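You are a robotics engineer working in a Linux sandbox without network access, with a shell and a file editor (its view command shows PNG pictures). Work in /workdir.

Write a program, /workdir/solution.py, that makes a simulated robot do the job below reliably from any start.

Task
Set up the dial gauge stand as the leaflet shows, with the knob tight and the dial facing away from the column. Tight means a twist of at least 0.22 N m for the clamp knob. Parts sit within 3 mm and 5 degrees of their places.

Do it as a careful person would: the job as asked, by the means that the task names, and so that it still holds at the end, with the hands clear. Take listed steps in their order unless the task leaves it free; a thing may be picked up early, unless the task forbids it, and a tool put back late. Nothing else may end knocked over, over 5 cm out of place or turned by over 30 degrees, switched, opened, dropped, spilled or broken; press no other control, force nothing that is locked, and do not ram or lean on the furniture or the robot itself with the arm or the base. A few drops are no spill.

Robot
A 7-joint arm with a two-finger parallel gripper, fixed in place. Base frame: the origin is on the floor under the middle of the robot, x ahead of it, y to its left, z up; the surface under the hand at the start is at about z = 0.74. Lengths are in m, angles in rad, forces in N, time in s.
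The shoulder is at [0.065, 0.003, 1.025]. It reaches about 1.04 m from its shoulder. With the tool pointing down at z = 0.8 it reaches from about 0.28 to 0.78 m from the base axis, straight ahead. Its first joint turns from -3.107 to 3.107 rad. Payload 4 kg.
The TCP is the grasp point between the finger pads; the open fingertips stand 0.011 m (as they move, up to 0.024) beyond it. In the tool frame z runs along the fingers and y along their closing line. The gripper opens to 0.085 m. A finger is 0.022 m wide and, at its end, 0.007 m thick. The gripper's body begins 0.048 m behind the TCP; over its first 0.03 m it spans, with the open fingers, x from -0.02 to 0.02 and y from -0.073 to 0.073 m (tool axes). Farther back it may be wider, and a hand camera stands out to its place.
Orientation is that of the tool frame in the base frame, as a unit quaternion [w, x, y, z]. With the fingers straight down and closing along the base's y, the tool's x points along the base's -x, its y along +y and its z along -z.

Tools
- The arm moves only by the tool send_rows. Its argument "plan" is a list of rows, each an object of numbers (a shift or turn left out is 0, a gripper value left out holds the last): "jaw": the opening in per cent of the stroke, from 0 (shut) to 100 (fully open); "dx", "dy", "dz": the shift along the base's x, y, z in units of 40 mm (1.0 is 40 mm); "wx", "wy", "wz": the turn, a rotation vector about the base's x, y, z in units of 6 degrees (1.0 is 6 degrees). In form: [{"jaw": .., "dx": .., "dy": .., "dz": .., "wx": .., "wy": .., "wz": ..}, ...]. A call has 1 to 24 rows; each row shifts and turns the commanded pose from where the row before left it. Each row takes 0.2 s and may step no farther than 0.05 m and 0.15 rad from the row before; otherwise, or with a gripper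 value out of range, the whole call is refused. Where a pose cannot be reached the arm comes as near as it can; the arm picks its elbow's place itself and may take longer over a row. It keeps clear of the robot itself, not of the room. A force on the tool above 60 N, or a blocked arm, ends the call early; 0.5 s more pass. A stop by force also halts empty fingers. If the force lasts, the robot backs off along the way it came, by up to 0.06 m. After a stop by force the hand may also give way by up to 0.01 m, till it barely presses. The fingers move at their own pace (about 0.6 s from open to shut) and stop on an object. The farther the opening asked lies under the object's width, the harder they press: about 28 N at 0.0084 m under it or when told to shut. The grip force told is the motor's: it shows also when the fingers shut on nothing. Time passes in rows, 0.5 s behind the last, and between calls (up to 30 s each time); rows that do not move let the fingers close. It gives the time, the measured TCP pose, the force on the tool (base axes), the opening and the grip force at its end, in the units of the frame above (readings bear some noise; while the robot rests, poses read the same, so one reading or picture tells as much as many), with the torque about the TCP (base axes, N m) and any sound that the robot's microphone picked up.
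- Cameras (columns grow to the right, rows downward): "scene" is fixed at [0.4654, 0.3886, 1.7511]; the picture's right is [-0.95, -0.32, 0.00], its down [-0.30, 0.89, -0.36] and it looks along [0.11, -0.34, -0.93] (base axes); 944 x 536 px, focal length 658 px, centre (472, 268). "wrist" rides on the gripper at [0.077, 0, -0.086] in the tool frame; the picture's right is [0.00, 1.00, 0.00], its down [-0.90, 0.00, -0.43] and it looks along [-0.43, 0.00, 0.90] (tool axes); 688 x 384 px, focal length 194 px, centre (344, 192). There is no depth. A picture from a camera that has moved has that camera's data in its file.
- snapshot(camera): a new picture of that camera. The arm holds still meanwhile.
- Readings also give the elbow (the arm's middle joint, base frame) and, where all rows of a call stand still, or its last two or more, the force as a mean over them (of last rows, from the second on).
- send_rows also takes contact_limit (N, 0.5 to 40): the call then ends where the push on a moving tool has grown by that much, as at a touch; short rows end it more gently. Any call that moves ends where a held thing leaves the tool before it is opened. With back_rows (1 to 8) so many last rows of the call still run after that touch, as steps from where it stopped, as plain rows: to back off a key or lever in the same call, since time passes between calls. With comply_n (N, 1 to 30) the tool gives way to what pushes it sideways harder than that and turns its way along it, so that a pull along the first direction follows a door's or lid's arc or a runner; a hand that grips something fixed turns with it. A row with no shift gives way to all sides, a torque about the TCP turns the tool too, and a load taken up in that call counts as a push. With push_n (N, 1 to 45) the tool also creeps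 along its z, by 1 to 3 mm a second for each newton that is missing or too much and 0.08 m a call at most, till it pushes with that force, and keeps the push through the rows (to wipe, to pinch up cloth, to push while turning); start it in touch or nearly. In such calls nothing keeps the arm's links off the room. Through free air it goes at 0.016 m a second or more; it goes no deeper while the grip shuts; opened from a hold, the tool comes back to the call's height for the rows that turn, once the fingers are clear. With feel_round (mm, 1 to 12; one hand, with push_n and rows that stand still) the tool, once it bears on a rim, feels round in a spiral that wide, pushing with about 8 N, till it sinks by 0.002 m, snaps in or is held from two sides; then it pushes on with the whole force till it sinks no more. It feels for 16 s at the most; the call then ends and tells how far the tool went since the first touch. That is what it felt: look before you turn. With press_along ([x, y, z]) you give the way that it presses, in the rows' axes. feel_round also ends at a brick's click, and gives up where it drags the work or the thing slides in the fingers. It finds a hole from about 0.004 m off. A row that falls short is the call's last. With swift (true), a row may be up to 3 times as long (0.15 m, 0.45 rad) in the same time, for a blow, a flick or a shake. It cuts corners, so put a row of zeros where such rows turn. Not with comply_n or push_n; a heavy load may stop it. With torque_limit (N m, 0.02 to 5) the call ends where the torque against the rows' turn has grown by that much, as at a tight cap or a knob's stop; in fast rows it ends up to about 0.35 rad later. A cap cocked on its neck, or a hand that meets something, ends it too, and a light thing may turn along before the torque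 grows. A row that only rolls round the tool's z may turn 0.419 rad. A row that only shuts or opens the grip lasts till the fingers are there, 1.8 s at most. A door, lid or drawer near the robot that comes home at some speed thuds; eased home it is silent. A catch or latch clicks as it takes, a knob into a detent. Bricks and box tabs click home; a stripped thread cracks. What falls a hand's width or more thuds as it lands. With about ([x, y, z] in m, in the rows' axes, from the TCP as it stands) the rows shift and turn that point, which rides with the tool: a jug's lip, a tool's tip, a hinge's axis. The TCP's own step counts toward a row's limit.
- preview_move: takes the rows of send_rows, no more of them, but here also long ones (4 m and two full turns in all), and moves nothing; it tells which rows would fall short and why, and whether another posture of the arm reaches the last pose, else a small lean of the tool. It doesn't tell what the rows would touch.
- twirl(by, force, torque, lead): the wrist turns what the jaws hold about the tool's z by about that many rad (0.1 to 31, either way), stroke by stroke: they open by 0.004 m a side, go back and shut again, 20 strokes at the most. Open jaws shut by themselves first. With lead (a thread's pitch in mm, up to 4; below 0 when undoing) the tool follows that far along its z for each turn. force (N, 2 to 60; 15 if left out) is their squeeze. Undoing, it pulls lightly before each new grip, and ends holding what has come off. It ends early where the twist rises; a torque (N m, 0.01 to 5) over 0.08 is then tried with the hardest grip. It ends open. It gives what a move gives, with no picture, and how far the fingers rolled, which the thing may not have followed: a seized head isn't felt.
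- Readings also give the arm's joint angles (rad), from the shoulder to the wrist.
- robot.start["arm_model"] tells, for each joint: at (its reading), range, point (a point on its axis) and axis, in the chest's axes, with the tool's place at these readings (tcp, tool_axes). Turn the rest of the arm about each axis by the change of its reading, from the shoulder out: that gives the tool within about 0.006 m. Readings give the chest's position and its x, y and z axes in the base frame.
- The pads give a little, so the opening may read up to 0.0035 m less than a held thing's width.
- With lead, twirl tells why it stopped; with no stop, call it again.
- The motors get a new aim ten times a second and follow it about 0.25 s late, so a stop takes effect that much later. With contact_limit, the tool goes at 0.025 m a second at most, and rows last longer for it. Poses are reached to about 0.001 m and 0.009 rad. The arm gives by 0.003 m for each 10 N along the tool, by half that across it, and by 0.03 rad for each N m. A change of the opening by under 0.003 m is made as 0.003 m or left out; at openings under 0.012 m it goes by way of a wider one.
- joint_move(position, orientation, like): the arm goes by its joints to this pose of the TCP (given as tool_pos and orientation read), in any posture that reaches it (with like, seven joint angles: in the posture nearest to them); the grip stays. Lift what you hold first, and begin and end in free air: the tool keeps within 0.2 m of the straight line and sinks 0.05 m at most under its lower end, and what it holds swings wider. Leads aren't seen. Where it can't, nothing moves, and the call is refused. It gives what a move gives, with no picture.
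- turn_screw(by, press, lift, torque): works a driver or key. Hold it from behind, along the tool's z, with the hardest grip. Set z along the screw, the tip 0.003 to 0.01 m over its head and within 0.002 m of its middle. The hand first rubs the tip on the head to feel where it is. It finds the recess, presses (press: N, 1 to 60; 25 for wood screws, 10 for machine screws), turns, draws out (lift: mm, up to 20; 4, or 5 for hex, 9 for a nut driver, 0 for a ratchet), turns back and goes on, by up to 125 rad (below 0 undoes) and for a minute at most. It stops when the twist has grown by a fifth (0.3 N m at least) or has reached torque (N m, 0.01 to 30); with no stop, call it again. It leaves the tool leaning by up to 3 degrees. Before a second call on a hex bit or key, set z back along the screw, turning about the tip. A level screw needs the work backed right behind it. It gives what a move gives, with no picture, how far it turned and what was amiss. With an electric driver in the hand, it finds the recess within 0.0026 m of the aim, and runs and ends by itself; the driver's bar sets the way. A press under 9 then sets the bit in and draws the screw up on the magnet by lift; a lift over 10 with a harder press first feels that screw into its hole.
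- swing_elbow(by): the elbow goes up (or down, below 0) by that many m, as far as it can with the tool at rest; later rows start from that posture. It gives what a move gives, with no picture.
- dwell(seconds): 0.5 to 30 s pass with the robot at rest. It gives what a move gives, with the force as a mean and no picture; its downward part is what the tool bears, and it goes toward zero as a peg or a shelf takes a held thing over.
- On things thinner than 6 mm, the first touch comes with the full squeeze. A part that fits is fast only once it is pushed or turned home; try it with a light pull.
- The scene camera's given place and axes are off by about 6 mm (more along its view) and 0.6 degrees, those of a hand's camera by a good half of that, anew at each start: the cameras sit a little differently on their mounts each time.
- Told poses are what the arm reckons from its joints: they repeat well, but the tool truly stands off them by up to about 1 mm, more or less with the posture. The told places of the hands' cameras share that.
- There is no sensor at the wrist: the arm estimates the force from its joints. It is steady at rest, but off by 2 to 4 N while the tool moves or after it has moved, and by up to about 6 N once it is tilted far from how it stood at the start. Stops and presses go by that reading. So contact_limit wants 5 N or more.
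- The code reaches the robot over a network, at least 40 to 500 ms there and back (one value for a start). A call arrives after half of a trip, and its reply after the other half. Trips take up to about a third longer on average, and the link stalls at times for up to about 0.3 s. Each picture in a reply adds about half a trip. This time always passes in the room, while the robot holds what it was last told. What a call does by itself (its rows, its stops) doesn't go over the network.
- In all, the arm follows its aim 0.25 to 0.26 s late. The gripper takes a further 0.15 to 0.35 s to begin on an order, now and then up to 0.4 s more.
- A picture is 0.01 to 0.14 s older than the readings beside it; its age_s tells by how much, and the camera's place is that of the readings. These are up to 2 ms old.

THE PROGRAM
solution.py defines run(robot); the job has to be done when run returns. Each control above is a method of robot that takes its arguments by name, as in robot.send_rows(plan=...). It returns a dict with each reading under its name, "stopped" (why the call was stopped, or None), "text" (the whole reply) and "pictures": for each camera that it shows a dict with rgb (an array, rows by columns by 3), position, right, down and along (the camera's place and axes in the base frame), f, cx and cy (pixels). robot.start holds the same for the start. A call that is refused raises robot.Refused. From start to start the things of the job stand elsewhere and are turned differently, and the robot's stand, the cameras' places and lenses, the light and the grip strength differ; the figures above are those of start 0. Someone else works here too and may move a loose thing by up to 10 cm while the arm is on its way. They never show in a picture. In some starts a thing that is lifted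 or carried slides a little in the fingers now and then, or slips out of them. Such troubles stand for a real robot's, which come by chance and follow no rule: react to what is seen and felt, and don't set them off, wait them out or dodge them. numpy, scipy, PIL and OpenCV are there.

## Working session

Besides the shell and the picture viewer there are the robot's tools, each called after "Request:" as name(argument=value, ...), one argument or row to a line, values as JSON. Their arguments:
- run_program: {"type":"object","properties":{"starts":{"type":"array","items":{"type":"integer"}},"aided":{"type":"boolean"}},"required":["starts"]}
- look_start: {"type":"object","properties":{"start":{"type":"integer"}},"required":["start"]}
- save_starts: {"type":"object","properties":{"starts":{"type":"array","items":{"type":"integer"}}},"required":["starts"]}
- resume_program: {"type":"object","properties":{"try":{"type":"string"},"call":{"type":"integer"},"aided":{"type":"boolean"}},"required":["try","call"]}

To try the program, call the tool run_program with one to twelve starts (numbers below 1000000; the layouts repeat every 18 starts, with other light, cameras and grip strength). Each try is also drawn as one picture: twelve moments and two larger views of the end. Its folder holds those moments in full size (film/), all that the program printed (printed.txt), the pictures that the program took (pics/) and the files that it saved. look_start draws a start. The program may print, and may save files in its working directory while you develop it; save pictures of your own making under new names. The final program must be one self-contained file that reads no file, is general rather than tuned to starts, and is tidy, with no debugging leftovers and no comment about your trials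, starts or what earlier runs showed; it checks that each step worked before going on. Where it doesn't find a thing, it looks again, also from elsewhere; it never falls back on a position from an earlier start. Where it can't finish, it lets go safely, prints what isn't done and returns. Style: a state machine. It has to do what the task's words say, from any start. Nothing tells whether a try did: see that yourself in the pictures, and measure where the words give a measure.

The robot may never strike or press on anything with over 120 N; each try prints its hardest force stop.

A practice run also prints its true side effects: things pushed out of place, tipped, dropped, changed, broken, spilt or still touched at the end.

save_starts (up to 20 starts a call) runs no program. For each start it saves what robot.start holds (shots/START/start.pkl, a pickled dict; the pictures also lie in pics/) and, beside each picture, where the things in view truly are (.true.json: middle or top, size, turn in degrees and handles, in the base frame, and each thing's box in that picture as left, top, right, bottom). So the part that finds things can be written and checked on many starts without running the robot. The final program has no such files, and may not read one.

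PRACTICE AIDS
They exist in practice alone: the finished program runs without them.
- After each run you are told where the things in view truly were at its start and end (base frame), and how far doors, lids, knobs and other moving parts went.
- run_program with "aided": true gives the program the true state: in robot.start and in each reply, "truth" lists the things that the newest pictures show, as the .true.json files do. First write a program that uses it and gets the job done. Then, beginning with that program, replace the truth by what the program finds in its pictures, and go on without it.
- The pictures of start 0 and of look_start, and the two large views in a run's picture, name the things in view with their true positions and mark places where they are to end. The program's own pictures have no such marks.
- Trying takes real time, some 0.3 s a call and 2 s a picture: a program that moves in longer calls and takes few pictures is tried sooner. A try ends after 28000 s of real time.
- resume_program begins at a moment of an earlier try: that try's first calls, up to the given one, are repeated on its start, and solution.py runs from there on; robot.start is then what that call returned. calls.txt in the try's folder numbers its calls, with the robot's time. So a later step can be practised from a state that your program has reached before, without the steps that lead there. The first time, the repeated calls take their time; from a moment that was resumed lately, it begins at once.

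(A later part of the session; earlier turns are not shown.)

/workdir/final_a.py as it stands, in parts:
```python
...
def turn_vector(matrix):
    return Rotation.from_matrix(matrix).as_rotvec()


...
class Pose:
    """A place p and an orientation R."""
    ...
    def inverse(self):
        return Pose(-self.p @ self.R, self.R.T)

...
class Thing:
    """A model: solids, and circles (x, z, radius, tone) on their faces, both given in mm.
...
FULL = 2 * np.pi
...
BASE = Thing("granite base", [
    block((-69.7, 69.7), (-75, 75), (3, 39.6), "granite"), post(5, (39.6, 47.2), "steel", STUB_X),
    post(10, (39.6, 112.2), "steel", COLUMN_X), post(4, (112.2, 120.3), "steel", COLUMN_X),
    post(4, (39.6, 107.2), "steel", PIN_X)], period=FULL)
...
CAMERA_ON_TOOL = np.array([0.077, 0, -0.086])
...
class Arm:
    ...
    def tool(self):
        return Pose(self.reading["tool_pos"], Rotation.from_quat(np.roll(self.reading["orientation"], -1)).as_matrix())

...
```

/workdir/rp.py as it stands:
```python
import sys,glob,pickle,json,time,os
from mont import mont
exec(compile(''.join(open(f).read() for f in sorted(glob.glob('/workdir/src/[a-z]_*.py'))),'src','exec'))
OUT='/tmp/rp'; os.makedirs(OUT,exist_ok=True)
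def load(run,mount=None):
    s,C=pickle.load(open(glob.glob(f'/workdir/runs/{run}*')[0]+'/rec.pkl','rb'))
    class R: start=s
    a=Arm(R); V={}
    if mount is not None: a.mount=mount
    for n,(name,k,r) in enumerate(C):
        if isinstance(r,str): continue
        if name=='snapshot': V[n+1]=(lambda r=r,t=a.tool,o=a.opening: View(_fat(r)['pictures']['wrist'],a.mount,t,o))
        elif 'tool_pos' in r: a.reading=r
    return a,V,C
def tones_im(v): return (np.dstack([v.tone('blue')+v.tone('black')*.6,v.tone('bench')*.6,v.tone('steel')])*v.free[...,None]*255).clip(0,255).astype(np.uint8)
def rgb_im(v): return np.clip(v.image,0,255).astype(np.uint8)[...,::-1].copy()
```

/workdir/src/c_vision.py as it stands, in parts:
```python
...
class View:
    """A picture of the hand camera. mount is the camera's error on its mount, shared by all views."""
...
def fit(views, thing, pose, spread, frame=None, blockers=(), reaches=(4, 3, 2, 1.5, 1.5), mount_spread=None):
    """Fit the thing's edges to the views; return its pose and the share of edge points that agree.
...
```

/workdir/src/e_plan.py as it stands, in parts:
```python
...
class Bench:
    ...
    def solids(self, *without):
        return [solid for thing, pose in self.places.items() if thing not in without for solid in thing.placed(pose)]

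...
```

Request:
run_program(
  starts=[84,85,86,87,88,89,90,91,92,93,94,95],
)

```text
start 84: the program ran to its end; ended at 644 s after 214 calls; force stops 0; side effects: none; picture: runs/026_start84/film.png
truly, at the start (base frame, m): grooved anvil middle [0.487, 0.177, 0.747], turned 150.0 degrees; setting cylinder middle [0.57, 0.113, 0.75], turned -111.0 degrees; height sleeve middle [0.776, -0.122, 0.766], turned 5.0 degrees; gauge bracket middle [0.663, 0.186, 0.751], turned -95.0 degrees; flanged bush middle [0.683, -0.11, 0.796], turned -115.0 degrees; dial gauge middle [0.754, -0.302, 0.75], turned -72.0 degrees; clamp knob middle [0.551, -0.095, 0.751], turned 125.0 degrees; gauge rest middle [0.67, -0.137, 0.767], turned -115.0 degrees; granite stand base middle [0.685, 0.04, 0.8], turned -90.0 degrees
truly, at the end (base frame, m): grooved anvil middle [0.653, 0.04, 0.787], turned 124.0 degrees; setting cylinder middle [0.654, 0.04, 0.804], turned -134.0 degrees; height sleeve middle [0.713, 0.04, 0.806], turned 19.0 degrees; gauge bracket middle [0.694, 0.04, 0.843], turned -90.0 degrees; flanged bush middle [0.653, 0.04, 0.848], turned -102.0 degrees; dial gauge middle [0.653, 0.04, 0.873], turned -90.0 degrees; clamp knob middle [0.713, 0.04, 0.865], turned 31.0 degrees; granite stand base middle [0.685, 0.04, 0.8], turned -90.0 degrees; gauge rest middle [0.67, -0.137, 0.767], turned -115.0 degrees; gauge stand leaflet middle [0.934, 0.091, 0.873], turned -94.0 degrees
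The stand is set up.

start 85: the program ran to its end; ended at 514 s after 173 calls; force stops 0; side effects: none; picture: runs/026_start85/film.png
truly, at the start (base frame, m): grooved anvil middle [0.582, 0.154, 0.747], turned 73.0 degrees; setting cylinder middle [0.695, 0.112, 0.75], turned 37.0 degrees; height sleeve middle [0.48, -0.043, 0.766], turned 167.0 degrees; gauge bracket middle [0.691, 0.261, 0.751], turned -71.0 degrees; flanged bush middle [0.727, -0.205, 0.796], turned -89.0 degrees; dial gauge middle [0.541, -0.21, 0.75], turned 126.0 degrees; clamp knob middle [0.546, 0.003, 0.751], turned 81.0 degrees; granite stand base middle [0.685, -0.01, 0.8], turned -90.0 degrees
truly, at the end (base frame, m): grooved anvil middle [0.653, -0.01, 0.787], turned 58.0 degrees; setting cylinder middle [0.654, -0.01, 0.804], turned 22.0 degrees; height sleeve middle [0.713, -0.01, 0.806], turned 167.0 degrees; gauge bracket middle [0.694, -0.01, 0.843], turned -90.0 degrees; flanged bush middle [0.653, -0.01, 0.848], turned -75.0 degrees; dial gauge middle [0.653, -0.01, 0.873], turned -89.0 degrees; clamp knob middle [0.713, -0.01, 0.865], turned -58.0 degrees; granite stand base middle [0.685, -0.01, 0.8], turned -90.0 degrees; gauge stand leaflet middle [0.931, 0.035, 0.873], turned -91.0 degrees; gauge rest middle [0.728, -0.235, 0.767], turned -89.0 degrees
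The stand is set up.

start 86: the program ran to its end; ended at 621 s after 211 calls; force stops 0; side effects: none; picture: runs/026_start86/film.png
truly, at the start (base frame, m): grooved anvil middle [0.489, 0.42, 0.747], turned 164.0 degrees; setting cylinder middle [0.694, 0.481, 0.75], turned -96.0 degrees; height sleeve middle [0.663, 0.313, 0.766], turned -43.0 degrees; gauge bracket middle [0.785, 0.457, 0.751], turned 131.0 degrees; flanged bush middle [0.667, -0.106, 0.796], turned -76.0 degrees; dial gauge middle [0.568, 0.105, 0.75], turned 127.0 degrees; clamp knob middle [0.693, -0.048, 0.751], turned -179.0 degrees; gauge rest middle [0.674, -0.135, 0.767], turned -76.0 degrees; granite stand base middle [0.685, 0.14, 0.8], turned -90.0 degrees
truly, at the end (base frame, m): grooved anvil middle [0.653, 0.14, 0.787], turned 120.0 degrees; setting cylinder middle [0.654, 0.14, 0.804], turned 112.0 degrees; height sleeve middle [0.713, 0.14, 0.806], turned -73.0 degrees; gauge bracket middle [0.694, 0.14, 0.843], turned -90.0 degrees; flanged bush middle [0.653, 0.14, 0.848], turned -67.0 degrees; dial gauge middle [0.653, 0.14, 0.873], turned -90.0 degrees; clamp knob middle [0.713, 0.14, 0.865], turned 24.0 degrees; granite stand base middle [0.685, 0.14, 0.8], turned -90.0 degrees; gauge stand leaflet middle [0.924, 0.102, 0.873], turned -79.0 degrees; gauge rest middle [0.674, -0.135, 0.767], turned -76.0 degrees
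The stand is set up.

start 87: the program ran to its end; ended at 794 s after 248 calls; force stops 0; side effects: none; picture: runs/026_start87/film.png
truly, at the start (base frame, m): grooved anvil middle [0.775, 0.134, 0.747], turned 13.0 degrees; setting cylinder middle [0.655, -0.03, 0.75], turned 121.0 degrees; height sleeve middle [0.595, -0.015, 0.766], turned 166.0 degrees; gauge bracket middle [0.61, 0.173, 0.751], turned -157.0 degrees; flanged bush middle [0.756, -0.393, 0.796], turned -121.0 degrees; dial gauge middle [0.582, -0.343, 0.75], turned 139.0 degrees; clamp knob middle [0.438, -0.119, 0.751], turned 124.0 degrees; granite stand base middle [0.685, -0.16, 0.8], turned -90.0 degrees
truly, at the end (base frame, m): grooved anvil middle [0.653, -0.16, 0.787], turned -2.0 degrees; setting cylinder middle [0.654, -0.16, 0.804], turned 121.0 degrees; height sleeve middle [0.713, -0.16, 0.806], turned 166.0 degrees; gauge bracket middle [0.694, -0.16, 0.843], turned -90.0 degrees; flanged bush middle [0.653, -0.16, 0.848], turned -91.0 degrees; dial gauge middle [0.653, -0.16, 0.873], turned -89.0 degrees; clamp knob middle [0.713, -0.16, 0.865], turned 17.0 degrees; granite stand base middle [0.685, -0.16, 0.8], turned -90.0 degrees; gauge stand leaflet middle [0.924, -0.173, 0.873], turned -87.0 degrees; gauge rest middle [0.741, -0.419, 0.767], turned -121.0 degrees
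The stand is set up.

start 88: the program ran to its end; ended at 597 s after 191 calls; force stops 0; side effects: none; picture: runs/026_start88/film.png
truly, at the start (base frame, m): grooved anvil middle [0.783, 0.366, 0.747], turned -126.0 degrees; setting cylinder middle [0.582, 0.291, 0.75], turned -19.0 degrees; height sleeve middle [0.681, 0.241, 0.766], turned 86.0 degrees; gauge bracket middle [0.564, 0.15, 0.751], turned -124.0 degrees; flanged bush middle [0.74, -0.059, 0.796], turned -117.0 degrees; dial gauge middle [0.655, -0.263, 0.75], turned -54.0 degrees; clamp knob middle [0.616, 0.04, 0.751], turned 114.0 degrees
truly, at the end (base frame, m): grooved anvil middle [0.706, 0.087, 0.787], turned -135.0 degrees; setting cylinder middle [0.706, 0.087, 0.804], turned -47.0 degrees; height sleeve middle [0.767, 0.09, 0.806], turned 74.0 degrees; gauge bracket middle [0.747, 0.089, 0.843], turned -88.0 degrees; flanged bush middle [0.706, 0.087, 0.848], turned -110.0 degrees; dial gauge middle [0.706, 0.087, 0.873], turned -89.0 degrees; clamp knob middle [0.766, 0.09, 0.865], turned 1.0 degrees; granite stand base middle [0.738, 0.088, 0.8], turned -88.0 degrees; gauge rest middle [0.726, -0.085, 0.767], turned -117.0 degrees; gauge stand leaflet middle [0.974, 0.182, 0.873], turned -93.0 degrees
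The stand is set up.

start 89: the program ran to its end; ended at 562 s after 171 calls; force stops 0; side effects: none; picture: runs/026_start89/film.png
truly, at the start (base frame, m): grooved anvil middle [0.659, 0.279, 0.747], turned 104.0 degrees; setting cylinder middle [0.467, 0.386, 0.75], turned -129.0 degrees; height sleeve middle [0.541, 0.26, 0.766], turned -59.0 degrees; gauge bracket middle [0.779, 0.441, 0.751], turned -19.0 degrees; flanged bush middle [0.733, -0.085, 0.796], turned -77.0 degrees; dial gauge middle [0.599, 0.002, 0.75], turned 19.0 degrees; clamp knob middle [0.684, -0.017, 0.751], turned -106.0 degrees
truly, at the end (base frame, m): grooved anvil middle [0.653, 0.14, 0.787], turned 75.0 degrees; setting cylinder middle [0.654, 0.141, 0.804], turned -174.0 degrees; height sleeve middle [0.713, 0.14, 0.806], turned -89.0 degrees; gauge bracket middle [0.694, 0.14, 0.843], turned -90.0 degrees; flanged bush middle [0.653, 0.141, 0.848], turned -75.0 degrees; dial gauge middle [0.653, 0.141, 0.873], turned -90.0 degrees; clamp knob middle [0.713, 0.14, 0.865], turned 132.0 degrees; granite stand base middle [0.685, 0.14, 0.8], turned -90.0 degrees; gauge stand leaflet middle [0.934, 0.086, 0.873], turned -99.0 degrees; gauge rest middle [0.74, -0.114, 0.767], turned -77.0 degrees
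The stand is set up.

start 90: the program ran to its end; ended at 516 s after 171 calls; force stops 0; side effects: none; picture: runs/026_start90/film.png
truly, at the start (base frame, m): grooved anvil middle [0.456, 0.227, 0.747], turned -89.0 degrees; setting cylinder middle [0.659, 0.384, 0.75], turned 163.0 degrees; height sleeve middle [0.599, -0.047, 0.766], turned -42.0 degrees; gauge bracket middle [0.666, 0.253, 0.751], turned 171.0 degrees; flanged bush middle [0.663, -0.118, 0.796], turned -59.0 degrees; dial gauge middle [0.793, -0.063, 0.75], turned 180.0 degrees; clamp knob middle [0.503, -0.031, 0.751], turned 143.0 degrees
truly, at the end (base frame, m): grooved anvil middle [0.653, 0.09, 0.787], turned -119.0 degrees; setting cylinder middle [0.653, 0.091, 0.804], turned 134.0 degrees; height sleeve middle [0.713, 0.09, 0.806], turned -36.0 degrees; gauge bracket middle [0.694, 0.09, 0.843], turned -90.0 degrees; flanged bush middle [0.653, 0.091, 0.848], turned -46.0 degrees; dial gauge middle [0.653, 0.091, 0.873], turned -90.0 degrees; clamp knob middle [0.713, 0.09, 0.865], turned 20.0 degrees; granite stand base middle [0.685, 0.09, 0.8], turned -90.0 degrees; gauge rest middle [0.679, -0.144, 0.767], turned -59.0 degrees; gauge stand leaflet middle [0.962, 0.106, 0.873], turned -91.0 degrees
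The stand is set up.

start 91: the program ran to its end; ended at 605 s after 207 calls; force stops 0; side effects: none; picture: runs/026_start91/film.png
truly, at the start (base frame, m): grooved anvil middle [0.588, -0.075, 0.747], turned -8.0 degrees; setting cylinder middle [0.533, 0.081, 0.75], turned -95.0 degrees; height sleeve middle [0.628, 0.214, 0.766], turned 84.0 degrees; gauge bracket middle [0.691, 0.269, 0.751], turned 12.0 degrees; flanged bush middle [0.741, -0.157, 0.796], turned -86.0 degrees; dial gauge middle [0.622, -0.164, 0.75], turned -72.0 degrees; clamp knob middle [0.67, -0.098, 0.751], turned -89.0 degrees; granite stand base middle [0.685, 0.04, 0.8], turned -90.0 degrees; gauge rest middle [0.743, -0.187, 0.767], turned -86.0 degrees
truly, at the end (base frame, m): grooved anvil middle [0.653, 0.04, 0.787], turned 8.0 degrees; setting cylinder middle [0.653, 0.04, 0.804], turned -110.0 degrees; height sleeve middle [0.713, 0.041, 0.806], turned 69.0 degrees; gauge bracket middle [0.694, 0.04, 0.843], turned -90.0 degrees; flanged bush middle [0.653, 0.04, 0.848], turned -75.0 degrees; dial gauge middle [0.653, 0.04, 0.873], turned -90.0 degrees; clamp knob middle [0.713, 0.04, 0.865], turned 139.0 degrees; granite stand base middle [0.685, 0.04, 0.8], turned -90.0 degrees; gauge stand leaflet middle [0.919, 0.154, 0.873], turned -79.0 degrees; gauge rest middle [0.743, -0.187, 0.767], turned -86.0 degrees
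The stand is set up.

start 92: the program ran to its end; ended at 652 s after 223 calls; force stops 0; side effects: none; picture: runs/026_start92/film.png
truly, at the start (base frame, m): grooved anvil middle [0.679, 0.183, 0.747], turned -27.0 degrees; setting cylinder middle [0.79, 0.156, 0.75], turned 85.0 degrees; height sleeve middle [0.55, -0.008, 0.766], turned -138.0 degrees; gauge bracket middle [0.532, 0.168, 0.751], turned -125.0 degrees; flanged bush middle [0.707, -0.131, 0.796], turned -89.0 degrees; dial gauge middle [0.772, -0.295, 0.75], turned 35.0 degrees; clamp knob middle [0.523, -0.161, 0.751], turned 145.0 degrees; granite stand base middle [0.685, -0.01, 0.8], turned -90.0 degrees
truly, at the end (base frame, m): grooved anvil middle [0.653, -0.01, 0.787], turned -40.0 degrees; setting cylinder middle [0.653, -0.01, 0.804], turned 79.0 degrees; height sleeve middle [0.713, -0.01, 0.806], turned -138.0 degrees; gauge bracket middle [0.694, -0.01, 0.843], turned -90.0 degrees; flanged bush middle [0.653, -0.01, 0.848], turned -75.0 degrees; dial gauge middle [0.653, -0.01, 0.873], turned -91.0 degrees; clamp knob middle [0.713, -0.01, 0.865], turned 38.0 degrees; granite stand base middle [0.685, -0.01, 0.8], turned -90.0 degrees; gauge rest middle [0.708, -0.161, 0.767], turned -89.0 degrees; gauge stand leaflet middle [0.968, 0.018, 0.873], turned -91.0 degrees
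The stand is set up.

start 93: the program ran to its end; ended at 651 s after 199 calls; force stops 0; side effects: none; picture: runs/026_start93/film.png
truly, at the start (base frame, m): grooved anvil middle [0.54, 0.304, 0.747], turned -58.0 degrees; setting cylinder middle [0.675, 0.283, 0.75], turned -139.0 degrees; height sleeve middle [0.635, 0.022, 0.766], turned 23.0 degrees; gauge bracket middle [0.655, 0.427, 0.751], turned 143.0 degrees; flanged bush middle [0.72, -0.079, 0.796], turned -88.0 degrees; dial gauge middle [0.508, -0.099, 0.75], turned -100.0 degrees; clamp knob middle [0.793, -0.021, 0.751], turned -125.0 degrees; gauge rest middle [0.721, -0.109, 0.767], turned -88.0 degrees; granite stand base middle [0.685, 0.14, 0.8], turned -90.0 degrees
truly, at the end (base frame, m): grooved anvil middle [0.653, 0.14, 0.787], turned -88.0 degrees; setting cylinder middle [0.653, 0.14, 0.804], turned -169.0 degrees; height sleeve middle [0.713, 0.14, 0.806], turned 23.0 degrees; gauge bracket middle [0.694, 0.14, 0.843], turned -90.0 degrees; flanged bush middle [0.653, 0.14, 0.848], turned -88.0 degrees; dial gauge middle [0.653, 0.14, 0.873], turned -90.0 degrees; clamp knob middle [0.713, 0.14, 0.865], turned 64.0 degrees; granite stand base middle [0.685, 0.14, 0.8], turned -90.0 degrees; gauge stand leaflet middle [0.941, 0.182, 0.873], turned -88.0 degrees; gauge rest middle [0.721, -0.109, 0.767], turned -88.0 degrees
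The stand is set up.

start 94: the program ran to its end; ended at 680 s after 214 calls; force stops 0; side effects: none; picture: runs/026_start94/film.png
truly, at the start (base frame, m): grooved anvil middle [0.608, 0.263, 0.747], turned -126.0 degrees; setting cylinder middle [0.57, 0.2, 0.75], turned -65.0 degrees; height sleeve middle [0.556, -0.098, 0.766], turned -24.0 degrees; gauge bracket middle [0.744, 0.257, 0.751], turned -41.0 degrees; flanged bush middle [0.755, -0.109, 0.796], turned -79.0 degrees; dial gauge middle [0.581, 0.03, 0.75], turned -15.0 degrees; clamp knob middle [0.8, 0.093, 0.751], turned -147.0 degrees; granite stand base middle [0.685, 0.04, 0.8], turned -90.0 degrees
truly, at the end (base frame, m): grooved anvil middle [0.653, 0.04, 0.787], turned -156.0 degrees; setting cylinder middle [0.654, 0.04, 0.804], turned -80.0 degrees; height sleeve middle [0.713, 0.04, 0.806], turned -9.0 degrees; gauge bracket middle [0.694, 0.04, 0.843], turned -90.0 degrees; flanged bush middle [0.653, 0.04, 0.848], turned -75.0 degrees; dial gauge middle [0.653, 0.04, 0.873], turned -89.0 degrees; clamp knob middle [0.713, 0.04, 0.865], turned 153.0 degrees; granite stand base middle [0.685, 0.04, 0.8], turned -90.0 degrees; gauge rest middle [0.761, -0.138, 0.767], turned -79.0 degrees; gauge stand leaflet middle [0.946, 0.029, 0.873], turned -90.0 degrees
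The stand is set up.

start 95: the program ran to its end; ended at 508 s after 172 calls; force stops 0; side effects: none; picture: runs/026_start95/film.png
truly, at the start (base frame, m): grooved anvil middle [0.701, 0.345, 0.747], turned 94.0 degrees; setting cylinder middle [0.709, 0.285, 0.75], turned 118.0 degrees; height sleeve middle [0.514, 0.098, 0.766], turned -48.0 degrees; gauge bracket middle [0.616, 0.324, 0.751], turned -22.0 degrees; flanged bush middle [0.741, -0.133, 0.796], turned -64.0 degrees; dial gauge middle [0.635, -0.209, 0.75], turned -61.0 degrees; clamp knob middle [0.551, -0.07, 0.751], turned 118.0 degrees
truly, at the end (base frame, m): grooved anvil middle [0.653, 0.09, 0.787], turned 64.0 degrees; setting cylinder middle [0.653, 0.09, 0.804], turned 89.0 degrees; height sleeve middle [0.713, 0.09, 0.806], turned -63.0 degrees; gauge bracket middle [0.694, 0.09, 0.843], turned -90.0 degrees; flanged bush middle [0.653, 0.09, 0.848], turned -48.0 degrees; dial gauge middle [0.653, 0.09, 0.873], turned -90.0 degrees; clamp knob middle [0.713, 0.09, 0.865], turned 19.0 degrees; granite stand base middle [0.685, 0.09, 0.8], turned -90.0 degrees; gauge stand leaflet middle [0.942, 0.047, 0.873], turned -89.0 degrees; gauge rest middle [0.754, -0.16, 0.767], turned -64.0 degrees
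The stand is set up.
```

```bash
cd /workdir && ls runs/026_start88 runs/026_start88/pics | head -20; head -30 runs/026_start88/calls.txt | cut -c1-260; for s in $(seq 84 95); do echo "== $s"; grep -i twirl runs/026_start$s/calls.txt | cut -c1-300; done
```

```text
runs/026_start88:
calls.txt
film
film.png
pics
printed.txt
solution.py

runs/026_start88/pics:
000_scene.json
000_scene.png
000_wrist.json
000_wrist.png
004_wrist.json
004_wrist.png
006_wrist.json
006_wrist.png
009_wrist.json
009_wrist.png
011_wrist.json
1 1.3 s send_rows
2 9.3 s joint_move
3 9.4 s snapshot
4 12.3 s joint_move
5 12.4 s snapshot
6 15.1 s joint_move
7 15.2 s snapshot
8 18.0 s joint_move
9 18.1 s snapshot
10 25.7 s joint_move
11 25.8 s snapshot
12 28.2 s joint_move
13 28.3 s snapshot
14 30.6 s joint_move
15 30.7 s snapshot
16 37.1 s joint_move
17 37.2 s snapshot
18 40.0 s joint_move
19 40.1 s snapshot
20 45.6 s joint_move
21 45.8 s snapshot
22 50.4 s joint_move
23 50.5 s snapshot
24 55.5 s joint_move
25 55.6 s snapshot
26 78.5 s send_rows
27 84.6 s joint_move
28 87.3 s send_rows
29 87.4 s snapshot
30 88.9 s send_rows
== 84
144 376.9 s twirl
145 437.7 s twirl
146 478.5 s twirl
147 491.5 s twirl
== 85
122 305.8 s twirl
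123 366.0 s twirl
124 406.5 s twirl
125 419.3 s twirl
== 86
160 406.0 s twirl
161 465.9 s twirl
162 506.0 s twirl
163 518.6 s twirl
== 87
143 414.7 s twirl
144 475.8 s twirl
145 516.2 s twirl
146 528.6 s twirl
== 88
139 356.4 s twirl
140 429.2 s twirl
141 481.9 s twirl
142 493.8 s twirl
== 89
122 330.7 s twirl
123 391.5 s twirl
124 431.2 s twirl
125 443.2 s twirl
== 90
122 310.2 s twirl
123 370.9 s twirl
124 411.4 s twirl
125 423.2 s twirl
== 91
141 345.7 s twirl
142 406.4 s twirl
143 445.8 s twirl
144 457.6 s twirl
== 92
175 440.8 s twirl
176 501.1 s twirl
177 540.7 s twirl
178 553.2 s twirl
== 93
150 429.8 s twirl
151 489.9 s twirl
152 530.4 s twirl
153 542.7 s twirl
== 94
144 387.8 s twirl
145 449.6 s twirl
146 490.0 s twirl
147 502.4 s twirl
== 95
123 301.6 s twirl
124 361.6 s twirl
125 401.1 s twirl
126 413.0 s twirl
```

View /workdir/runs/026_start88/film.png

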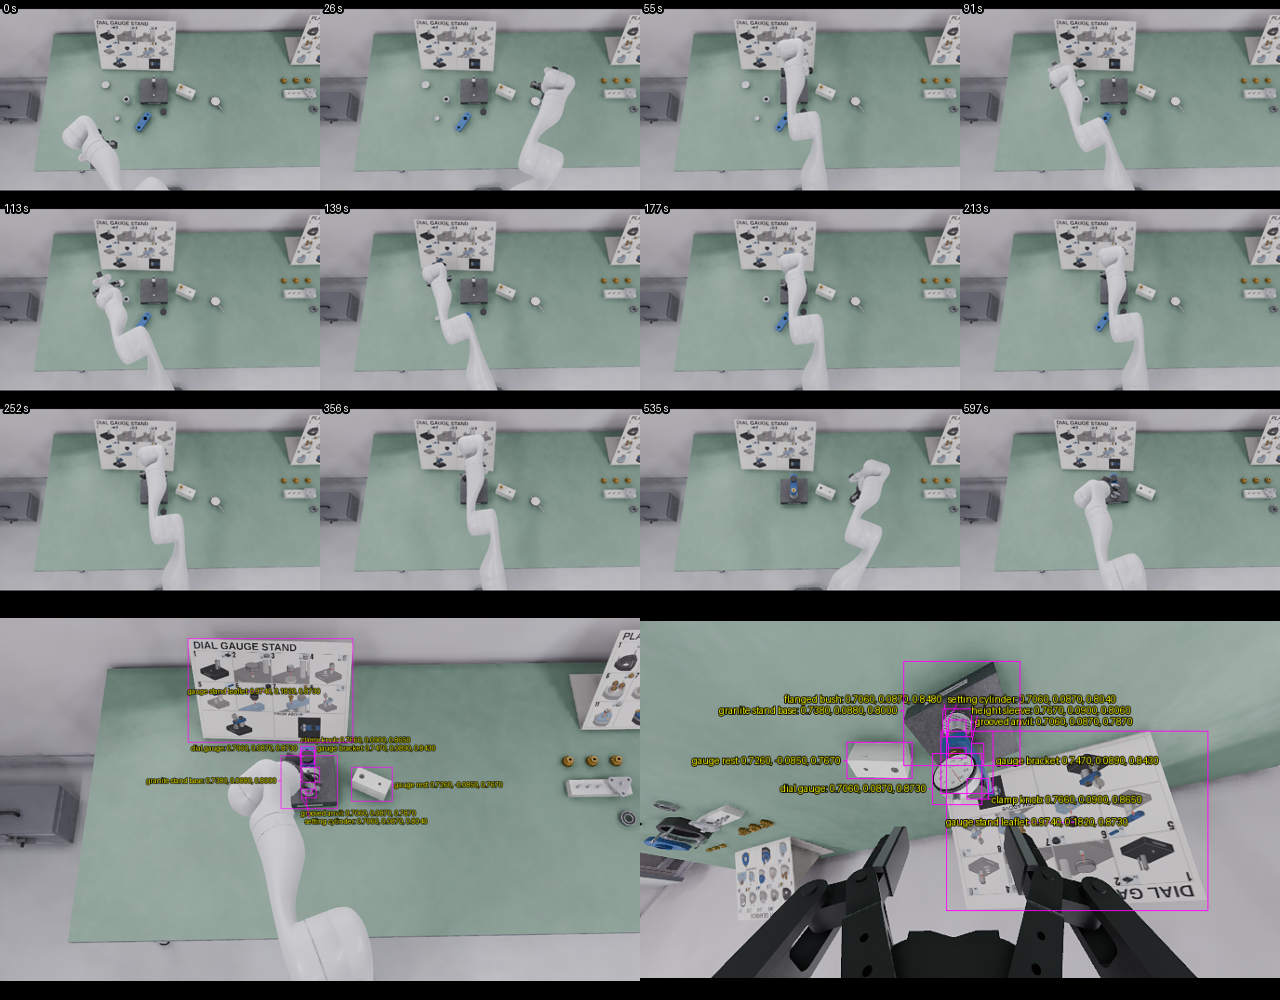

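```bash
cd /workdir && for r in 024_start70 025_start52; do echo == $r; grep -E "calibrated|^[0-9]+ stand|twirl|STATE (TIGHTEN|CHECK)" runs/$r/log.txt | cut -c1-230; done; echo; grep -h -E "twirl" runs/024_start7[12]/log.txt | cut -c1-260
```

```text
== 024_start70
25 calibrated 0.8012 P[0.7352 0.0905 0.7395|x [1. 0. 0.] z [0. 0. 1.]] [-1.45  0.89 -1.39 -6.12 -3.13  0.28] [0.7828 0.2242 0.5976 0.2365]
38 stand 0.7807 [-0.48  0.29  0.  ] 0.1335
43 STATE CHECK grooved anvil
44 stand 0.8424 [-0.21  0.14  0.  ] 0.03456
58 stand 0.8575 [ 0.49 -0.14  0.  ] -0.062
62 STATE CHECK setting cylinder
63 stand 0.8307 [0.43 0.2  0.  ] -0.08732
77 stand 0.8916 [-0.12 -0.27  0.  ] 0.02863
83 STATE CHECK height sleeve
84 stand 0.6094 [-0.96 -0.32  0.  ] 0.3367
98 stand 0.7682 [-0.97 -0.    0.  ] -0.09742
103 STATE CHECK gauge bracket
104 stand 0.732 [-0.43  0.01  0.  ] -0.112
118 stand 0.7096 [ 0.56 -0.07  0.  ] -0.07343
120 STATE TIGHTEN clamp knob
121   . twirl  {'by': 18, 'force': 20, 'torque': 0.35, 'lead': 1.25} [0.7623 0.0907 0.8897] F [-0.8 0.2 0.2] w 0.0532 0.1 t 346.3 
121 twirl 15.18 None
122   . twirl  {'by': 18, 'force': 20, 'torque': 0.35, 'lead': 1.25} [0.7612 0.091 0.8894] F [-0.7 1 -1.1] w 0.0524 0 t 406.8 
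122 twirl 12.57 None
123   . twirl  {'by': 18, 'force': 20, 'torque': 0.35, 'lead': 1.25} [0.7634 0.0901 0.8895] F [0 -0.1 -1.1] w 0.0532 0 t 448 the twist at the wrist rose to the torque asked for
123 twirl 5.603 the twist at the wrist rose to the torque asked for
124   . twirl  {'by': 18, 'force': 20, 'torque': 0.35, 'lead': 1.25} [0.7634 0.0902 0.8896] F [-1.2 1 -1.1] w 0.0521 0 t 460.4 the twist at the wrist rose to the torque asked for
124 twirl 0 the twist at the wrist rose to the torque asked for
126 STATE CHECK clamp knob
127 stand 0.8056 [-0.36  0.26  0.  ] -0.004606
141 stand 0.7879 [ 0.81 -0.17  0.  ] 0.03812
146 STATE CHECK flanged bush
147 stand 0.7803 [0.5  0.19 0.  ] 0.04786
161 stand 0.9623 [-1.08  0.2   0.  ] 0.08638
167 STATE CHECK dial gauge
== 025_start52
25 calibrated 0.8094 P[0.7350 0.0906 0.7388|x [1. 0. 0.] z [0. 0. 1.]] [-2.55  0.04  6.75 -1.46  2.92  3.68] [0.7685 0.1913 0.5302 0.205]
38 stand 0.7585 [-0.19 -0.12  0.  ] 0.01471
42 STATE CHECK grooved anvil
43 stand 0.7479 [-0.16 -0.3   0.  ] 0.08213
57 stand 0.7232 [0.2  0.02 0.  ] -0.04952
61 STATE CHECK setting cylinder
62 stand 0.7349 [ 0.01 -0.07  0.  ] -0.07926
76 stand 0.8198 [0.03 0.26 0.  ] -0.1283
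82 STATE CHECK height sleeve
83 stand 0.7053 [ 0.16 -0.01  0.  ] -0.01747
105 STATE CHECK setting cylinder
106 stand 0.8382 [ 0.34 -0.05  0.  ] 0.1443
119 stand 0.7727 [-1.32  0.16  0.  ] -0.1705
124 STATE CHECK gauge bracket
125 stand 0.7229 [-0.85  0.05  0.  ] 0.1455
139 stand 0.7422 [ 0.5  -0.14  0.  ] -0.2802
141 STATE TIGHTEN clamp knob
142   . twirl  {'by': 18, 'force': 20, 'torque': 0.35, 'lead': 1.25} [0.7614 0.09 0.89] F [0.1 -1.7 -0.2] w 0.0533 0 t 389.6 
142 twirl 15.18 None
143   . twirl  {'by': 18, 'force': 20, 'torque': 0.35, 'lead': 1.25} [0.7631 0.0908 0.8891] F [0.2 -0.8 0] w 0.0536 0 t 450.6 
143 twirl 12.57 None
144   . twirl  {'by': 18, 'force': 20, 'torque': 0.35, 'lead': 1.25} [0.7631 0.0906 0.8891] F [0.4 -1.2 -0.3] w 0.0533 0 t 491 the twist at the wrist rose to the torque asked for
144 twirl 5.603 the twist at the wrist rose to the torque asked for
145   . twirl  {'by': 18, 'force': 20, 'torque': 0.35, 'lead': 1.25} [0.7631 0.0907 0.8894] F [0 -0.4 -0.6] w 0.052 0.1 t 503.4 the twist at the wrist rose to the torque asked for
145 twirl 0.017 the twist at the wrist rose to the torque asked for
147 STATE CHECK clamp knob
148 stand 0.8198 [-0.21  0.36  0.  ] 0.2274
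171 STATE CHECK setting cylinder
172 stand 0.8188 [ 1.21 -0.37  0.  ] 0.1219
219 calibrated 0.7722 P[0.7353 0.0908 0.7395|x [1. 0. 0.] z [0. 0. 1.]] [-2.6   0.42  6.7   0.54  2.93  3.63] [0.7448 0.1091 0.4984 0.1236]
233 stand 0.7071 [0.1  0.04 0.  ] -0.04652
235 stand 0.6949 [ 0.14 -0.34  0.  ] -0.357
239 STATE CHECK setting cylinder
240 stand 0.6879 [0.34 0.26 0.  ] 0.08113
308 stand 0.7682 [ 0.08 -0.28  0.  ] 0.01355
313 STATE CHECK flanged bush
314 stand 0.7006 [-0.18  0.3   0.  ] -0.1714
369 stand 0.8666 [-0.61 -0.52  0.  ] 0.2333

122   . twirl  {'by': 18, 'force': 20, 'torque': 0.35, 'lead': 1.25} [0.713 0.1394 0.8877] F [0.7 0.9 -2.2] w 0.0525 0 t 326 
122 twirl 15.36 None
123   . twirl  {'by': 18, 'force': 20, 'torque': 0.35, 'lead': 1.25} [0.7127 0.1396 0.8866] F [-2.2 0.6 -1.2] w 0.0532 0.2 t 388.5 
123 twirl 12.57 None
124   . twirl  {'by': 18, 'force': 20, 'torque': 0.35, 'lead': 1.25} [0.713 0.1394 0.8861] F [0.8 1.3 -2.9] w 0.0525 0.1 t 429.1 the twist at the wrist rose to the torque asked for
124 twirl 5.166 the twist at the wrist rose to the torque asked for
125   . twirl  {'by': 18, 'force': 20, 'torque': 0.35, 'lead': 1.25} [0.7131 0.1387 0.886] F [-2.3 -0.4 -2.2] w 0.0532 0.1 t 441.4 the twist at the wrist rose to the torque asked for
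125 twirl 0.017 the twist at the wrist rose to the torque asked for
122   . twirl  {'by': 18, 'force': 20, 'torque': 0.35, 'lead': 1.25} [0.7132 0.0903 0.8919] F [-1.4 3 -0.3] w 0.0521 0 t 311.8 
122 twirl 15.36 None
123   . twirl  {'by': 18, 'force': 20, 'torque': 0.35, 'lead': 1.25} [0.7132 0.0899 0.8903] F [0 4.2 -0.6] w 0.0521 0.1 t 372.6 
123 twirl 12.57 None
124   . twirl  {'by': 18, 'force': 20, 'torque': 0.35, 'lead': 1.25} [0.7129 0.0896 0.8904] F [-1.4 0.5 0.6] w 0.0525 0 t 412.6 the twist at the wrist rose to the torque asked for
124 twirl 5.166 the twist at the wrist rose to the torque asked for
125   . twirl  {'by': 18, 'force': 20, 'torque': 0.35, 'lead': 1.25} [0.7129 0.0897 0.8906] F [-0.2 2.5 0.5] w 0.0531 0.1 t 424.4 the twist at the wrist rose to the torque asked for
125 twirl 0.017 the twist at the wrist rose to the torque asked for
```

```bash
cd /workdir && sed -n '26,191p' runs/026_start88/calls.txt | awk '{printf "%s:%s:%s ", $1,$2,substr($4,1,5)} END{print ""}' | fold -w 200; ls runs/026_start88/pics/*.png | xargs -n1 basename | tr '\n' ' '; cat runs/026_start88/pics/004_wrist.json; cat mont.py
```

```text
26:78.5:send_ 27:84.6:joint 28:87.3:send_ 29:87.4:snaps 30:88.9:send_ 31:90.9:send_ 32:95.2:joint 33:95.4:snaps 34:97.8:send_ 35:105.9:joint 36:108.0:send_ 37:108.2:snaps 38:112.9:joint 39:114.4:send_
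 40:114.5:snaps 41:118.8:joint 42:120.2:send_ 43:120.3:snaps 44:123.8:send_ 45:126.0:send_ 46:131.8:joint 47:135.4:send_ 48:135.6:snaps 49:136.6:send_ 50:138.8:send_ 51:140.6:send_ 52:140.8:snaps 53:1
42.4:send_ 54:144.2:send_ 55:147.0:joint 56:150.4:send_ 57:150.6:snaps 58:152.2:send_ 59:156.2:send_ 60:157.3:send_ 61:158.5:send_ 62:158.7:snaps 63:160.5:send_ 64:161.8:send_ 65:163.7:joint 66:166.3:
send_ 67:166.5:snaps 68:167.6:send_ 69:170.0:send_ 70:171.3:send_ 71:171.4:snaps 72:173.1:send_ 73:174.9:send_ 74:176.7:joint 75:178.1:send_ 76:178.3:snaps 77:180.2:send_ 78:182.2:send_ 79:183.9:send_
 80:185.4:send_ 81:185.5:snaps 82:187.3:send_ 83:188.8:send_ 84:190.5:joint 85:192.1:send_ 86:192.3:snaps 87:193.3:send_ 88:196.8:send_ 89:198.8:send_ 90:198.9:snaps 91:200.5:send_ 92:202.2:send_ 93:2
04.3:joint 94:205.7:send_ 95:205.9:snaps 96:207.6:send_ 97:213.0:send_ 98:218.5:send_ 99:223.9:send_ 100:225.2:send_ 101:226.8:send_ 102:227.0:snaps 103:228.5:send_ 104:230.1:send_ 105:233.5:joint 106
:236.1:send_ 107:236.3:snaps 108:237.5:send_ 109:240.2:send_ 110:241.9:send_ 111:242.1:snaps 112:243.7:send_ 113:245.7:send_ 114:249.0:joint 115:251.7:send_ 116:251.8:snaps 117:254.1:send_ 118:259.5:s
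end_ 119:260.8:send_ 120:262.8:send_ 121:264.3:send_ 122:264.4:snaps 123:265.7:send_ 124:267.2:send_ 125:269.4:joint 126:274.1:send_ 127:274.2:snaps 128:275.3:send_ 129:277.7:send_ 130:279.5:send_ 131
:279.7:snaps 132:281.3:send_ 133:283.4:send_ 134:285.9:joint 135:288.1:send_ 136:288.3:snaps 137:290.0:send_ 138:292.6:send_ 139:356.4:twirl 140:429.2:twirl 141:481.9:twirl 142:493.8:twirl 143:494.9:s
end_ 144:496.3:send_ 145:496.5:snaps 146:498.1:send_ 147:499.8:send_ 148:503.4:joint 149:504.8:send_ 150:505.2:snaps 151:506.2:send_ 152:508.0:send_ 153:509.3:send_ 154:509.4:snaps 155:511.0:send_ 156
:512.5:send_ 157:514.2:joint 158:515.6:send_ 159:515.8:snaps 160:517.5:send_ 161:522.9:send_ 162:524.0:send_ 163:525.6:send_ 164:526.9:send_ 165:527.1:snaps 166:529.0:send_ 167:530.7:send_ 168:534.9:j
oint 169:537.5:send_ 170:537.7:snaps 171:538.9:send_ 172:541.3:send_ 173:543.3:send_ 174:543.4:snaps 175:545.1:send_ 176:550.4:send_ 177:559.3:joint 178:563.9:send_ 179:564.1:snaps 180:566.5:send_ 181
:566.6:snaps 182:568.5:send_ 183:574.0:send_ 184:576.6:send_ 185:582.0:send_ 186:583.1:send_ 187:585.0:send_ 188:586.4:send_ 189:588.6:send_ 190:596.9:joint 191:597.0:snaps 
000_scene.png 000_wrist.png 004_wrist.png 006_wrist.png 009_wrist.png 011_wrist.png 014_wrist.png 016_wrist.png 018_wrist.png 022_wrist.png 024_wrist.png 027_wrist.png 029_wrist.png 032_wrist.png 038_wrist.png 043_wrist.png 049_wrist.png 053_wrist.png 057_wrist.png 063_wrist.png 068_wrist.png 074_wrist.png 080_wrist.png 086_wrist.png 090_wrist.png 096_wrist.png 101_wrist.png 107_wrist.png 112_wrist.png 117_wrist.png 126_wrist.png 131_wrist.png 136_wrist.png 142_wrist.png 148_wrist.png 154_wrist.png 158_wrist.png 164_wrist.png 176_wrist.png 181_wrist.png 186_wrist.png 191_wrist.png 197_wrist.png 203_wrist.png 207_wrist.png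 213_wrist.png 215_wrist.png 226_wrist.png {"position": [0.421, 0.3005, 1.0751], "right": [0.5828, -0.8126, 0.0008], "down": [-0.8045, -0.5768, 0.1413], "along": [-0.1142, -0.083, -0.99], "f": 193.9, "cx": 344.0, "cy": 192.0, "age_s": 0.055}import sys,cv2,numpy as np
def mont(files,out,cols=2,scale=1.0,crop=None):
    ims=[]
    for f in files:
        im=cv2.imread(f) if isinstance(f,str) else f
        if crop: im=im[crop[1]:crop[3],crop[0]:crop[2]]
        im=cv2.resize(im,None,fx=scale,fy=scale,interpolation=cv2.INTER_CUBIC if scale>1 else cv2.INTER_AREA)
        if isinstance(f,str): cv2.putText(im,f.split('/')[-1][:-4],(4,14),0,0.5,(0,255,255),1)
        ims.append(im)
    H=max(i.shape[0] for i in ims);W=max(i.shape[1] for i in ims)
    ims=[cv2.copyMakeBorder(i,0,H-i.shape[0],0,W-i.shape[1],0) for i in ims]
    while len(ims)%cols: ims.append(np.zeros_like(ims[0]))
    cv2.imwrite(out,np.vstack([np.hstack(ims[i:i+cols]) for i in range(0,len(ims),cols)]))
if __name__=='__main__':
    d=sys.argv[1]; cols=int(sys.argv[2]); sc=float(sys.argv[3]); crop=None if sys.argv[4]=='-' else [int(x) for x in sys.argv[4].split(',')]
    import glob
    mont([glob.glob(f'{d}/pics/{int(n):03d}_*.png')[-1] for n in sys.argv[5:]],'v/m.png',cols,sc,crop)
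```

```bash
cd /workdir && cat > t_base.py <<'E'
from rp import *
def pics(run):
    mount=np.zeros(6); out=[]
    for f in sorted(glob.glob(f'runs/{run}/pics/*_wrist.png'))[1:]:
        j=json.load(open(f[:-3]+'json')); j['rgb']=cv2.imread(f)[...,::-1]
        cam=np.array([j['right'],j['down'],j['along']]).T
        onTool=Pose(CAMERA_ON_TOOL,Rotation.from_matrix(np.array([[0,1,0],[-.9,0,-.43],[-.43,0,.9]]).T).as_matrix())
        out.append((os.path.basename(f)[:3],View(j,mount,Pose(j['position'],Rotation.from_matrix(cam).as_matrix())*onTool.inverse(),0.05)))
    return out
if __name__=='__main__':
    P=pics(sys.argv[1]); base=Pose([*map(float,sys.argv[2:4]),0.74]); V=[v for _,v in P[:12]]
    base,_=fit(V,BASE,base,[0.01,0.01,0.01,0,0,0.05],reaches=(12,10,8,6,4,3),mount_spread=[0.004]*3+[0.008]*3)
    base,s=fit(V,BASE,base,[0.003]*3+[0,0,0.02],mount_spread=[0.002]*3+[0.006]*3); print(base.p,s)
    B=Thing('b',BASE.solids[:1],period=FULL)
    for n,v in P[12:]:
        q,s=fit([v],B,base,[0.004,0.004,0,0,0,0.05],reaches=(8,6,4,3,2,1.5))
        print(n,'%.2f'%s,((q.p-base.p)*1000).round(1)[:2],'%.1f'%np.degrees(turn_vector(q.R@base.R.T)[2]),'tool',v.tool.p.round(3))
E
python t_base.py 026_start88 0.735 0.09
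```

```text
[0.73 0.09 0.74] 0.72164583
038 0.94 [-0.7 -0.1] -0.6 tool [0.77 0.36 0.79]
043 0.00 [0. 0.] 0.0 tool [0.76 0.31 0.83]
049 0.90 [-0.1 -1.3] -0.0 tool [0.73 0.38 0.83]
053 0.90 [-0.2 -1.1] -0.0 tool [0.73 0.34 0.83]
057 0.90 [-0.3 -1.6] -0.3 tool [0.65 0.3  0.84]
063 0.59 [ 0.6 -0.5] -0.1 tool [0.78 0.28 0.79]
068 0.70 [ 0.5 -0.7] -0.0 tool [0.79 0.28 0.77]
074 0.70 [-0.3  0.4] 0.1 tool [0.7  0.09 0.83]
080 0.65 [-0.3  0.3] 0.0 tool [0.69 0.09 0.83]
086 0.69 [ 0.3 -0.6] -0.0 tool [0.58 0.29 0.8 ]
090 0.53 [1.2 0.9] 0.5 tool [0.58 0.29 0.77]
096 0.63 [0.2 0.2] -0.1 tool [0.7  0.09 0.84]
101 0.70 [0.5 0.5] -0.2 tool [0.7  0.09 0.85]
107 0.81 [ 0.  -0.3] 0.1 tool [0.67 0.24 0.83]
112 0.73 [ 0.5 -0.4] -0.2 tool [0.68 0.24 0.79]
117 0.62 [0.1 0.4] 0.1 tool [0.76 0.09 0.92]
126 0.74 [0.5 0.3] -0.3 tool [0.76 0.09 0.87]
131 0.85 [ 0.8 -0.6] -0.3 tool [0.56 0.15 0.8 ]
136 0.76 [ 0.8 -0.6] -0.3 tool [0.57 0.14 0.77]
142 0.65 [0.1 0.5] -0.2 tool [0.75 0.09 0.9 ]
148 0.61 [0.2 0.3] 0.3 tool [0.75 0.09 0.89]
154 0.72 [0.5 0.8] -0.1 tool [0.61 0.04 0.8 ]
158 0.85 [0.5 0.9] -0.1 tool [0.61 0.04 0.77]
164 0.69 [-0.4  0.8] 0.1 tool [0.76 0.09 0.91]
176 0.71 [0.5 0.9] -0.1 tool [0.77 0.1  0.92]
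181 0.70 [0.2 1. ] -0.0 tool [ 0.74 -0.06  0.85]
186 0.49 [-1.2  1.1] -0.1 tool [ 0.74 -0.06  0.83]
191 0.68 [0.4 0.5] -0.3 tool [0.7  0.09 0.92]
197 0.76 [-0.5  0.4] -0.2 tool [0.7  0.09 0.9 ]
203 0.00 [0. 0.] 0.0 tool [ 0.67 -0.25  0.79]
207 0.00 [0. 0.] 0.0 tool [ 0.67 -0.25  0.76]
213 0.71 [ 1.8 -4.2] 2.1 tool [0.69 0.09 0.96]
215 0.72 [1.9 0.1] 2.0 tool [0.69 0.09 0.95]
226 0.73 [ 2.5 -1.8] 2.1 tool [0.66 0.11 1.  ]
```

```bash
cd /workdir && python mont.py runs/026_start88 2 1 - 203 207 213 215 && for n in 203 207 213 215; do cat runs/026_start88/pics/${n}_wrist.json; echo; done
```

```text
{"position": [0.7335, -0.2051, 0.8757], "right": [0.5948, -0.8039, -0.0025], "down": [-0.7245, -0.5374, 0.4317], "along": [-0.3484, -0.2549, -0.902], "f": 193.9, "cx": 344.0, "cy": 192.0, "age_s": 0.03}
{"position": [0.7332, -0.2049, 0.8503], "right": [0.5949, -0.8038, -0.0017], "down": [-0.7246, -0.5372, 0.4317], "along": [-0.3478, -0.2556, -0.902], "f": 193.9, "cx": 344.0, "cy": 192.0, "age_s": 0.038}
{"position": [0.6027, 0.0898, 1.0355], "right": [0.0052, -1.0, 0.0076], "down": [-0.4311, -0.0091, -0.9023], "along": [0.9023, 0.0014, -0.4312], "f": 193.9, "cx": 344.0, "cy": 192.0, "age_s": 0.052}
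{"position": [0.6028, 0.0873, 1.0266], "right": [0.0139, -0.9999, 0.0079], "down": [-0.4312, -0.0132, -0.9022], "along": [0.9022, 0.0091, -0.4313], "f": 193.9, "cx": 344.0, "cy": 192.0, "age_s": 0.035}
```

View /workdir/v/m.png

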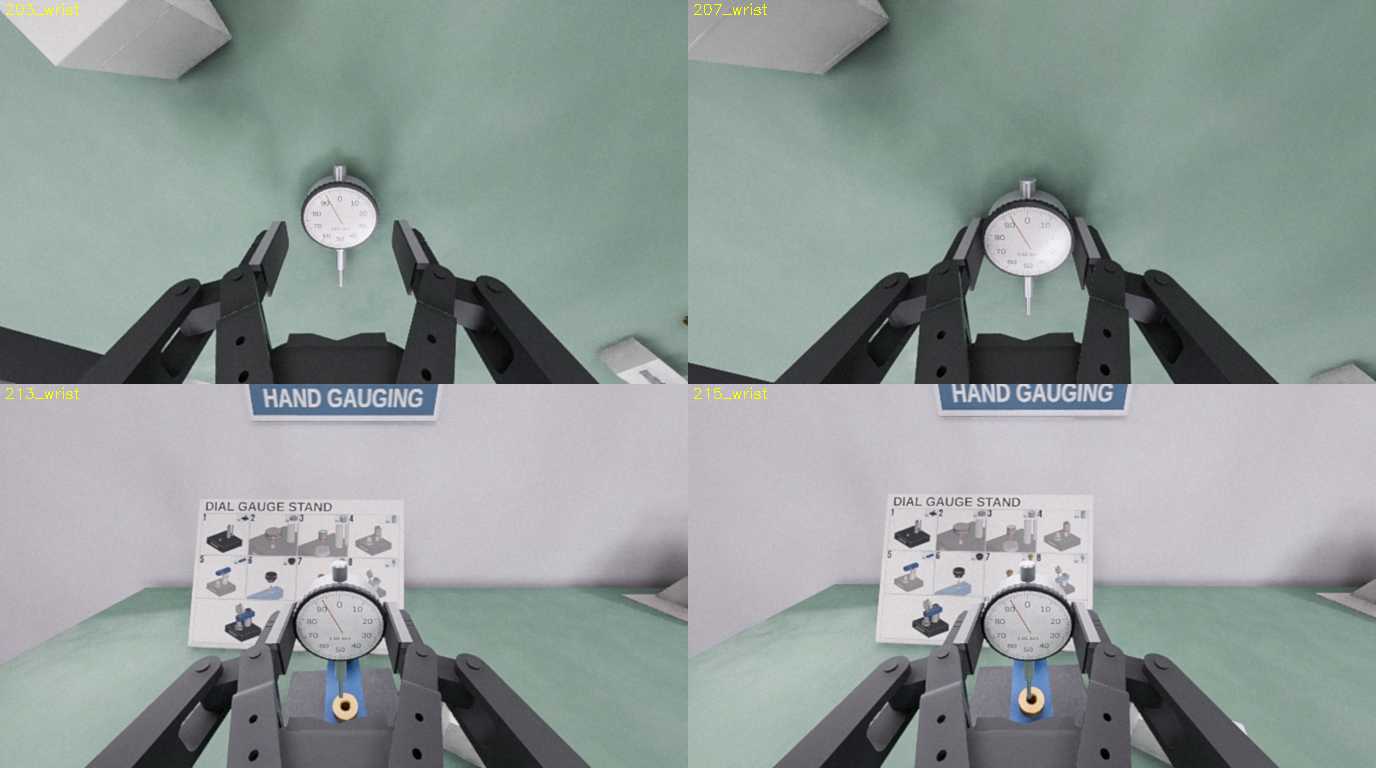

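```bash
cd /workdir && cat > solution.py <<'E'
def run(robot):
    s=robot.start
    print(s.get("tool_pos"), s.get("orientation"), s.get("joint angles"), s.get("force"), s.get("stopped"), s.get("elbow"))
    r=robot.snapshot(camera="scene")
    print([(t["name"],t["centre"],t["yaw"]) for t in r.get("truth",[]) if "base" in t["name"] or "bracket" in t["name"] or "knob" in t["name"]])
E
```

```text
(no output)
```

Request:
resume_program(
  try="026_start88",
  call=176,
  aided=true,
)

```text
start 88: the program ran to its end; ended at 551 s after 1 calls; force stops 0; side effects: gs gauge is still touched; picture: runs/027_start88/film.png
truly, at the start (base frame, m): grooved anvil middle [0.783, 0.366, 0.747], turned -126.0 degrees; setting cylinder middle [0.582, 0.291, 0.75], turned -19.0 degrees; height sleeve middle [0.681, 0.241, 0.766], turned 86.0 degrees; gauge bracket middle [0.564, 0.15, 0.751], turned -124.0 degrees; flanged bush middle [0.74, -0.059, 0.796], turned -117.0 degrees; dial gauge middle [0.655, -0.263, 0.75], turned -54.0 degrees; clamp knob middle [0.616, 0.04, 0.751], turned 114.0 degrees
truly, at the end (base frame, m): grooved anvil middle [0.703, 0.09, 0.787], turned -138.0 degrees; setting cylinder middle [0.703, 0.09, 0.804], turned -49.0 degrees; gauge bracket middle [0.744, 0.09, 0.843], turned -90.0 degrees; flanged bush middle [0.703, 0.09, 0.848], turned -116.0 degrees; dial gauge middle [0.654, -0.263, 0.874], turned -54.0 degrees; clamp knob middle [0.763, 0.09, 0.865], turned -1.0 degrees; gauge rest middle [0.726, -0.085, 0.767], turned -117.0 degrees; granite stand base middle [0.735, 0.09, 0.8], turned -90.0 degrees
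[0.6706, -0.2493, 0.8881] [-0.002, 0.95, 0.313, 0.0] [-0.403, 0.991, -0.038, 0.764, 0.031, 1.389, 1.012] [-1.2, -0.6, -1.5] None [0.382, -0.1429, 1.255]
[('gauge bracket', [0.744, 0.09, 0.843], -90.0), ('clamp knob', [0.763, 0.09, 0.865], -1.0), ('granite stand base', [0.735, 0.09, 0.8], -90.0)]
```

Request:
resume_program(
  try="026_start88",
  call=177,
  aided=true,
)

```text
start 88: the program ran to its end; ended at 559 s after 1 calls; force stops 0; side effects: gs gauge is still touched; picture: runs/028_start88/film.png
truly, at the start (base frame, m): grooved anvil middle [0.783, 0.366, 0.747], turned -126.0 degrees; setting cylinder middle [0.582, 0.291, 0.75], turned -19.0 degrees; height sleeve middle [0.681, 0.241, 0.766], turned 86.0 degrees; gauge bracket middle [0.564, 0.15, 0.751], turned -124.0 degrees; flanged bush middle [0.74, -0.059, 0.796], turned -117.0 degrees; dial gauge middle [0.655, -0.263, 0.75], turned -54.0 degrees; clamp knob middle [0.616, 0.04, 0.751], turned 114.0 degrees
truly, at the end (base frame, m): gauge bracket middle [0.744, 0.09, 0.843], turned -90.0 degrees; dial gauge middle [0.697, 0.088, 1.038], turned -89.0 degrees; clamp knob middle [0.763, 0.09, 0.865], turned -1.0 degrees; granite stand base middle [0.735, 0.09, 0.8], turned -90.0 degrees; gauge rest middle [0.726, -0.085, 0.767], turned -117.0 degrees; gauge stand leaflet middle [0.974, 0.182, 0.873], turned -93.0 degrees
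[0.6887, 0.0901, 1.059] [0.002, 0.707, 0.002, 0.707] [0.264, 0.639, -0.01, 2.243, -0.281, -1.323, 0.086] [-3.6, -2.8, -0.3] None [0.304, 0.0601, 1.363]
[('gauge bracket', [0.744, 0.09, 0.843], -90.0), ('clamp knob', [0.763, 0.09, 0.865], -1.0), ('granite stand base', [0.735, 0.09, 0.8], -90.0)]
```

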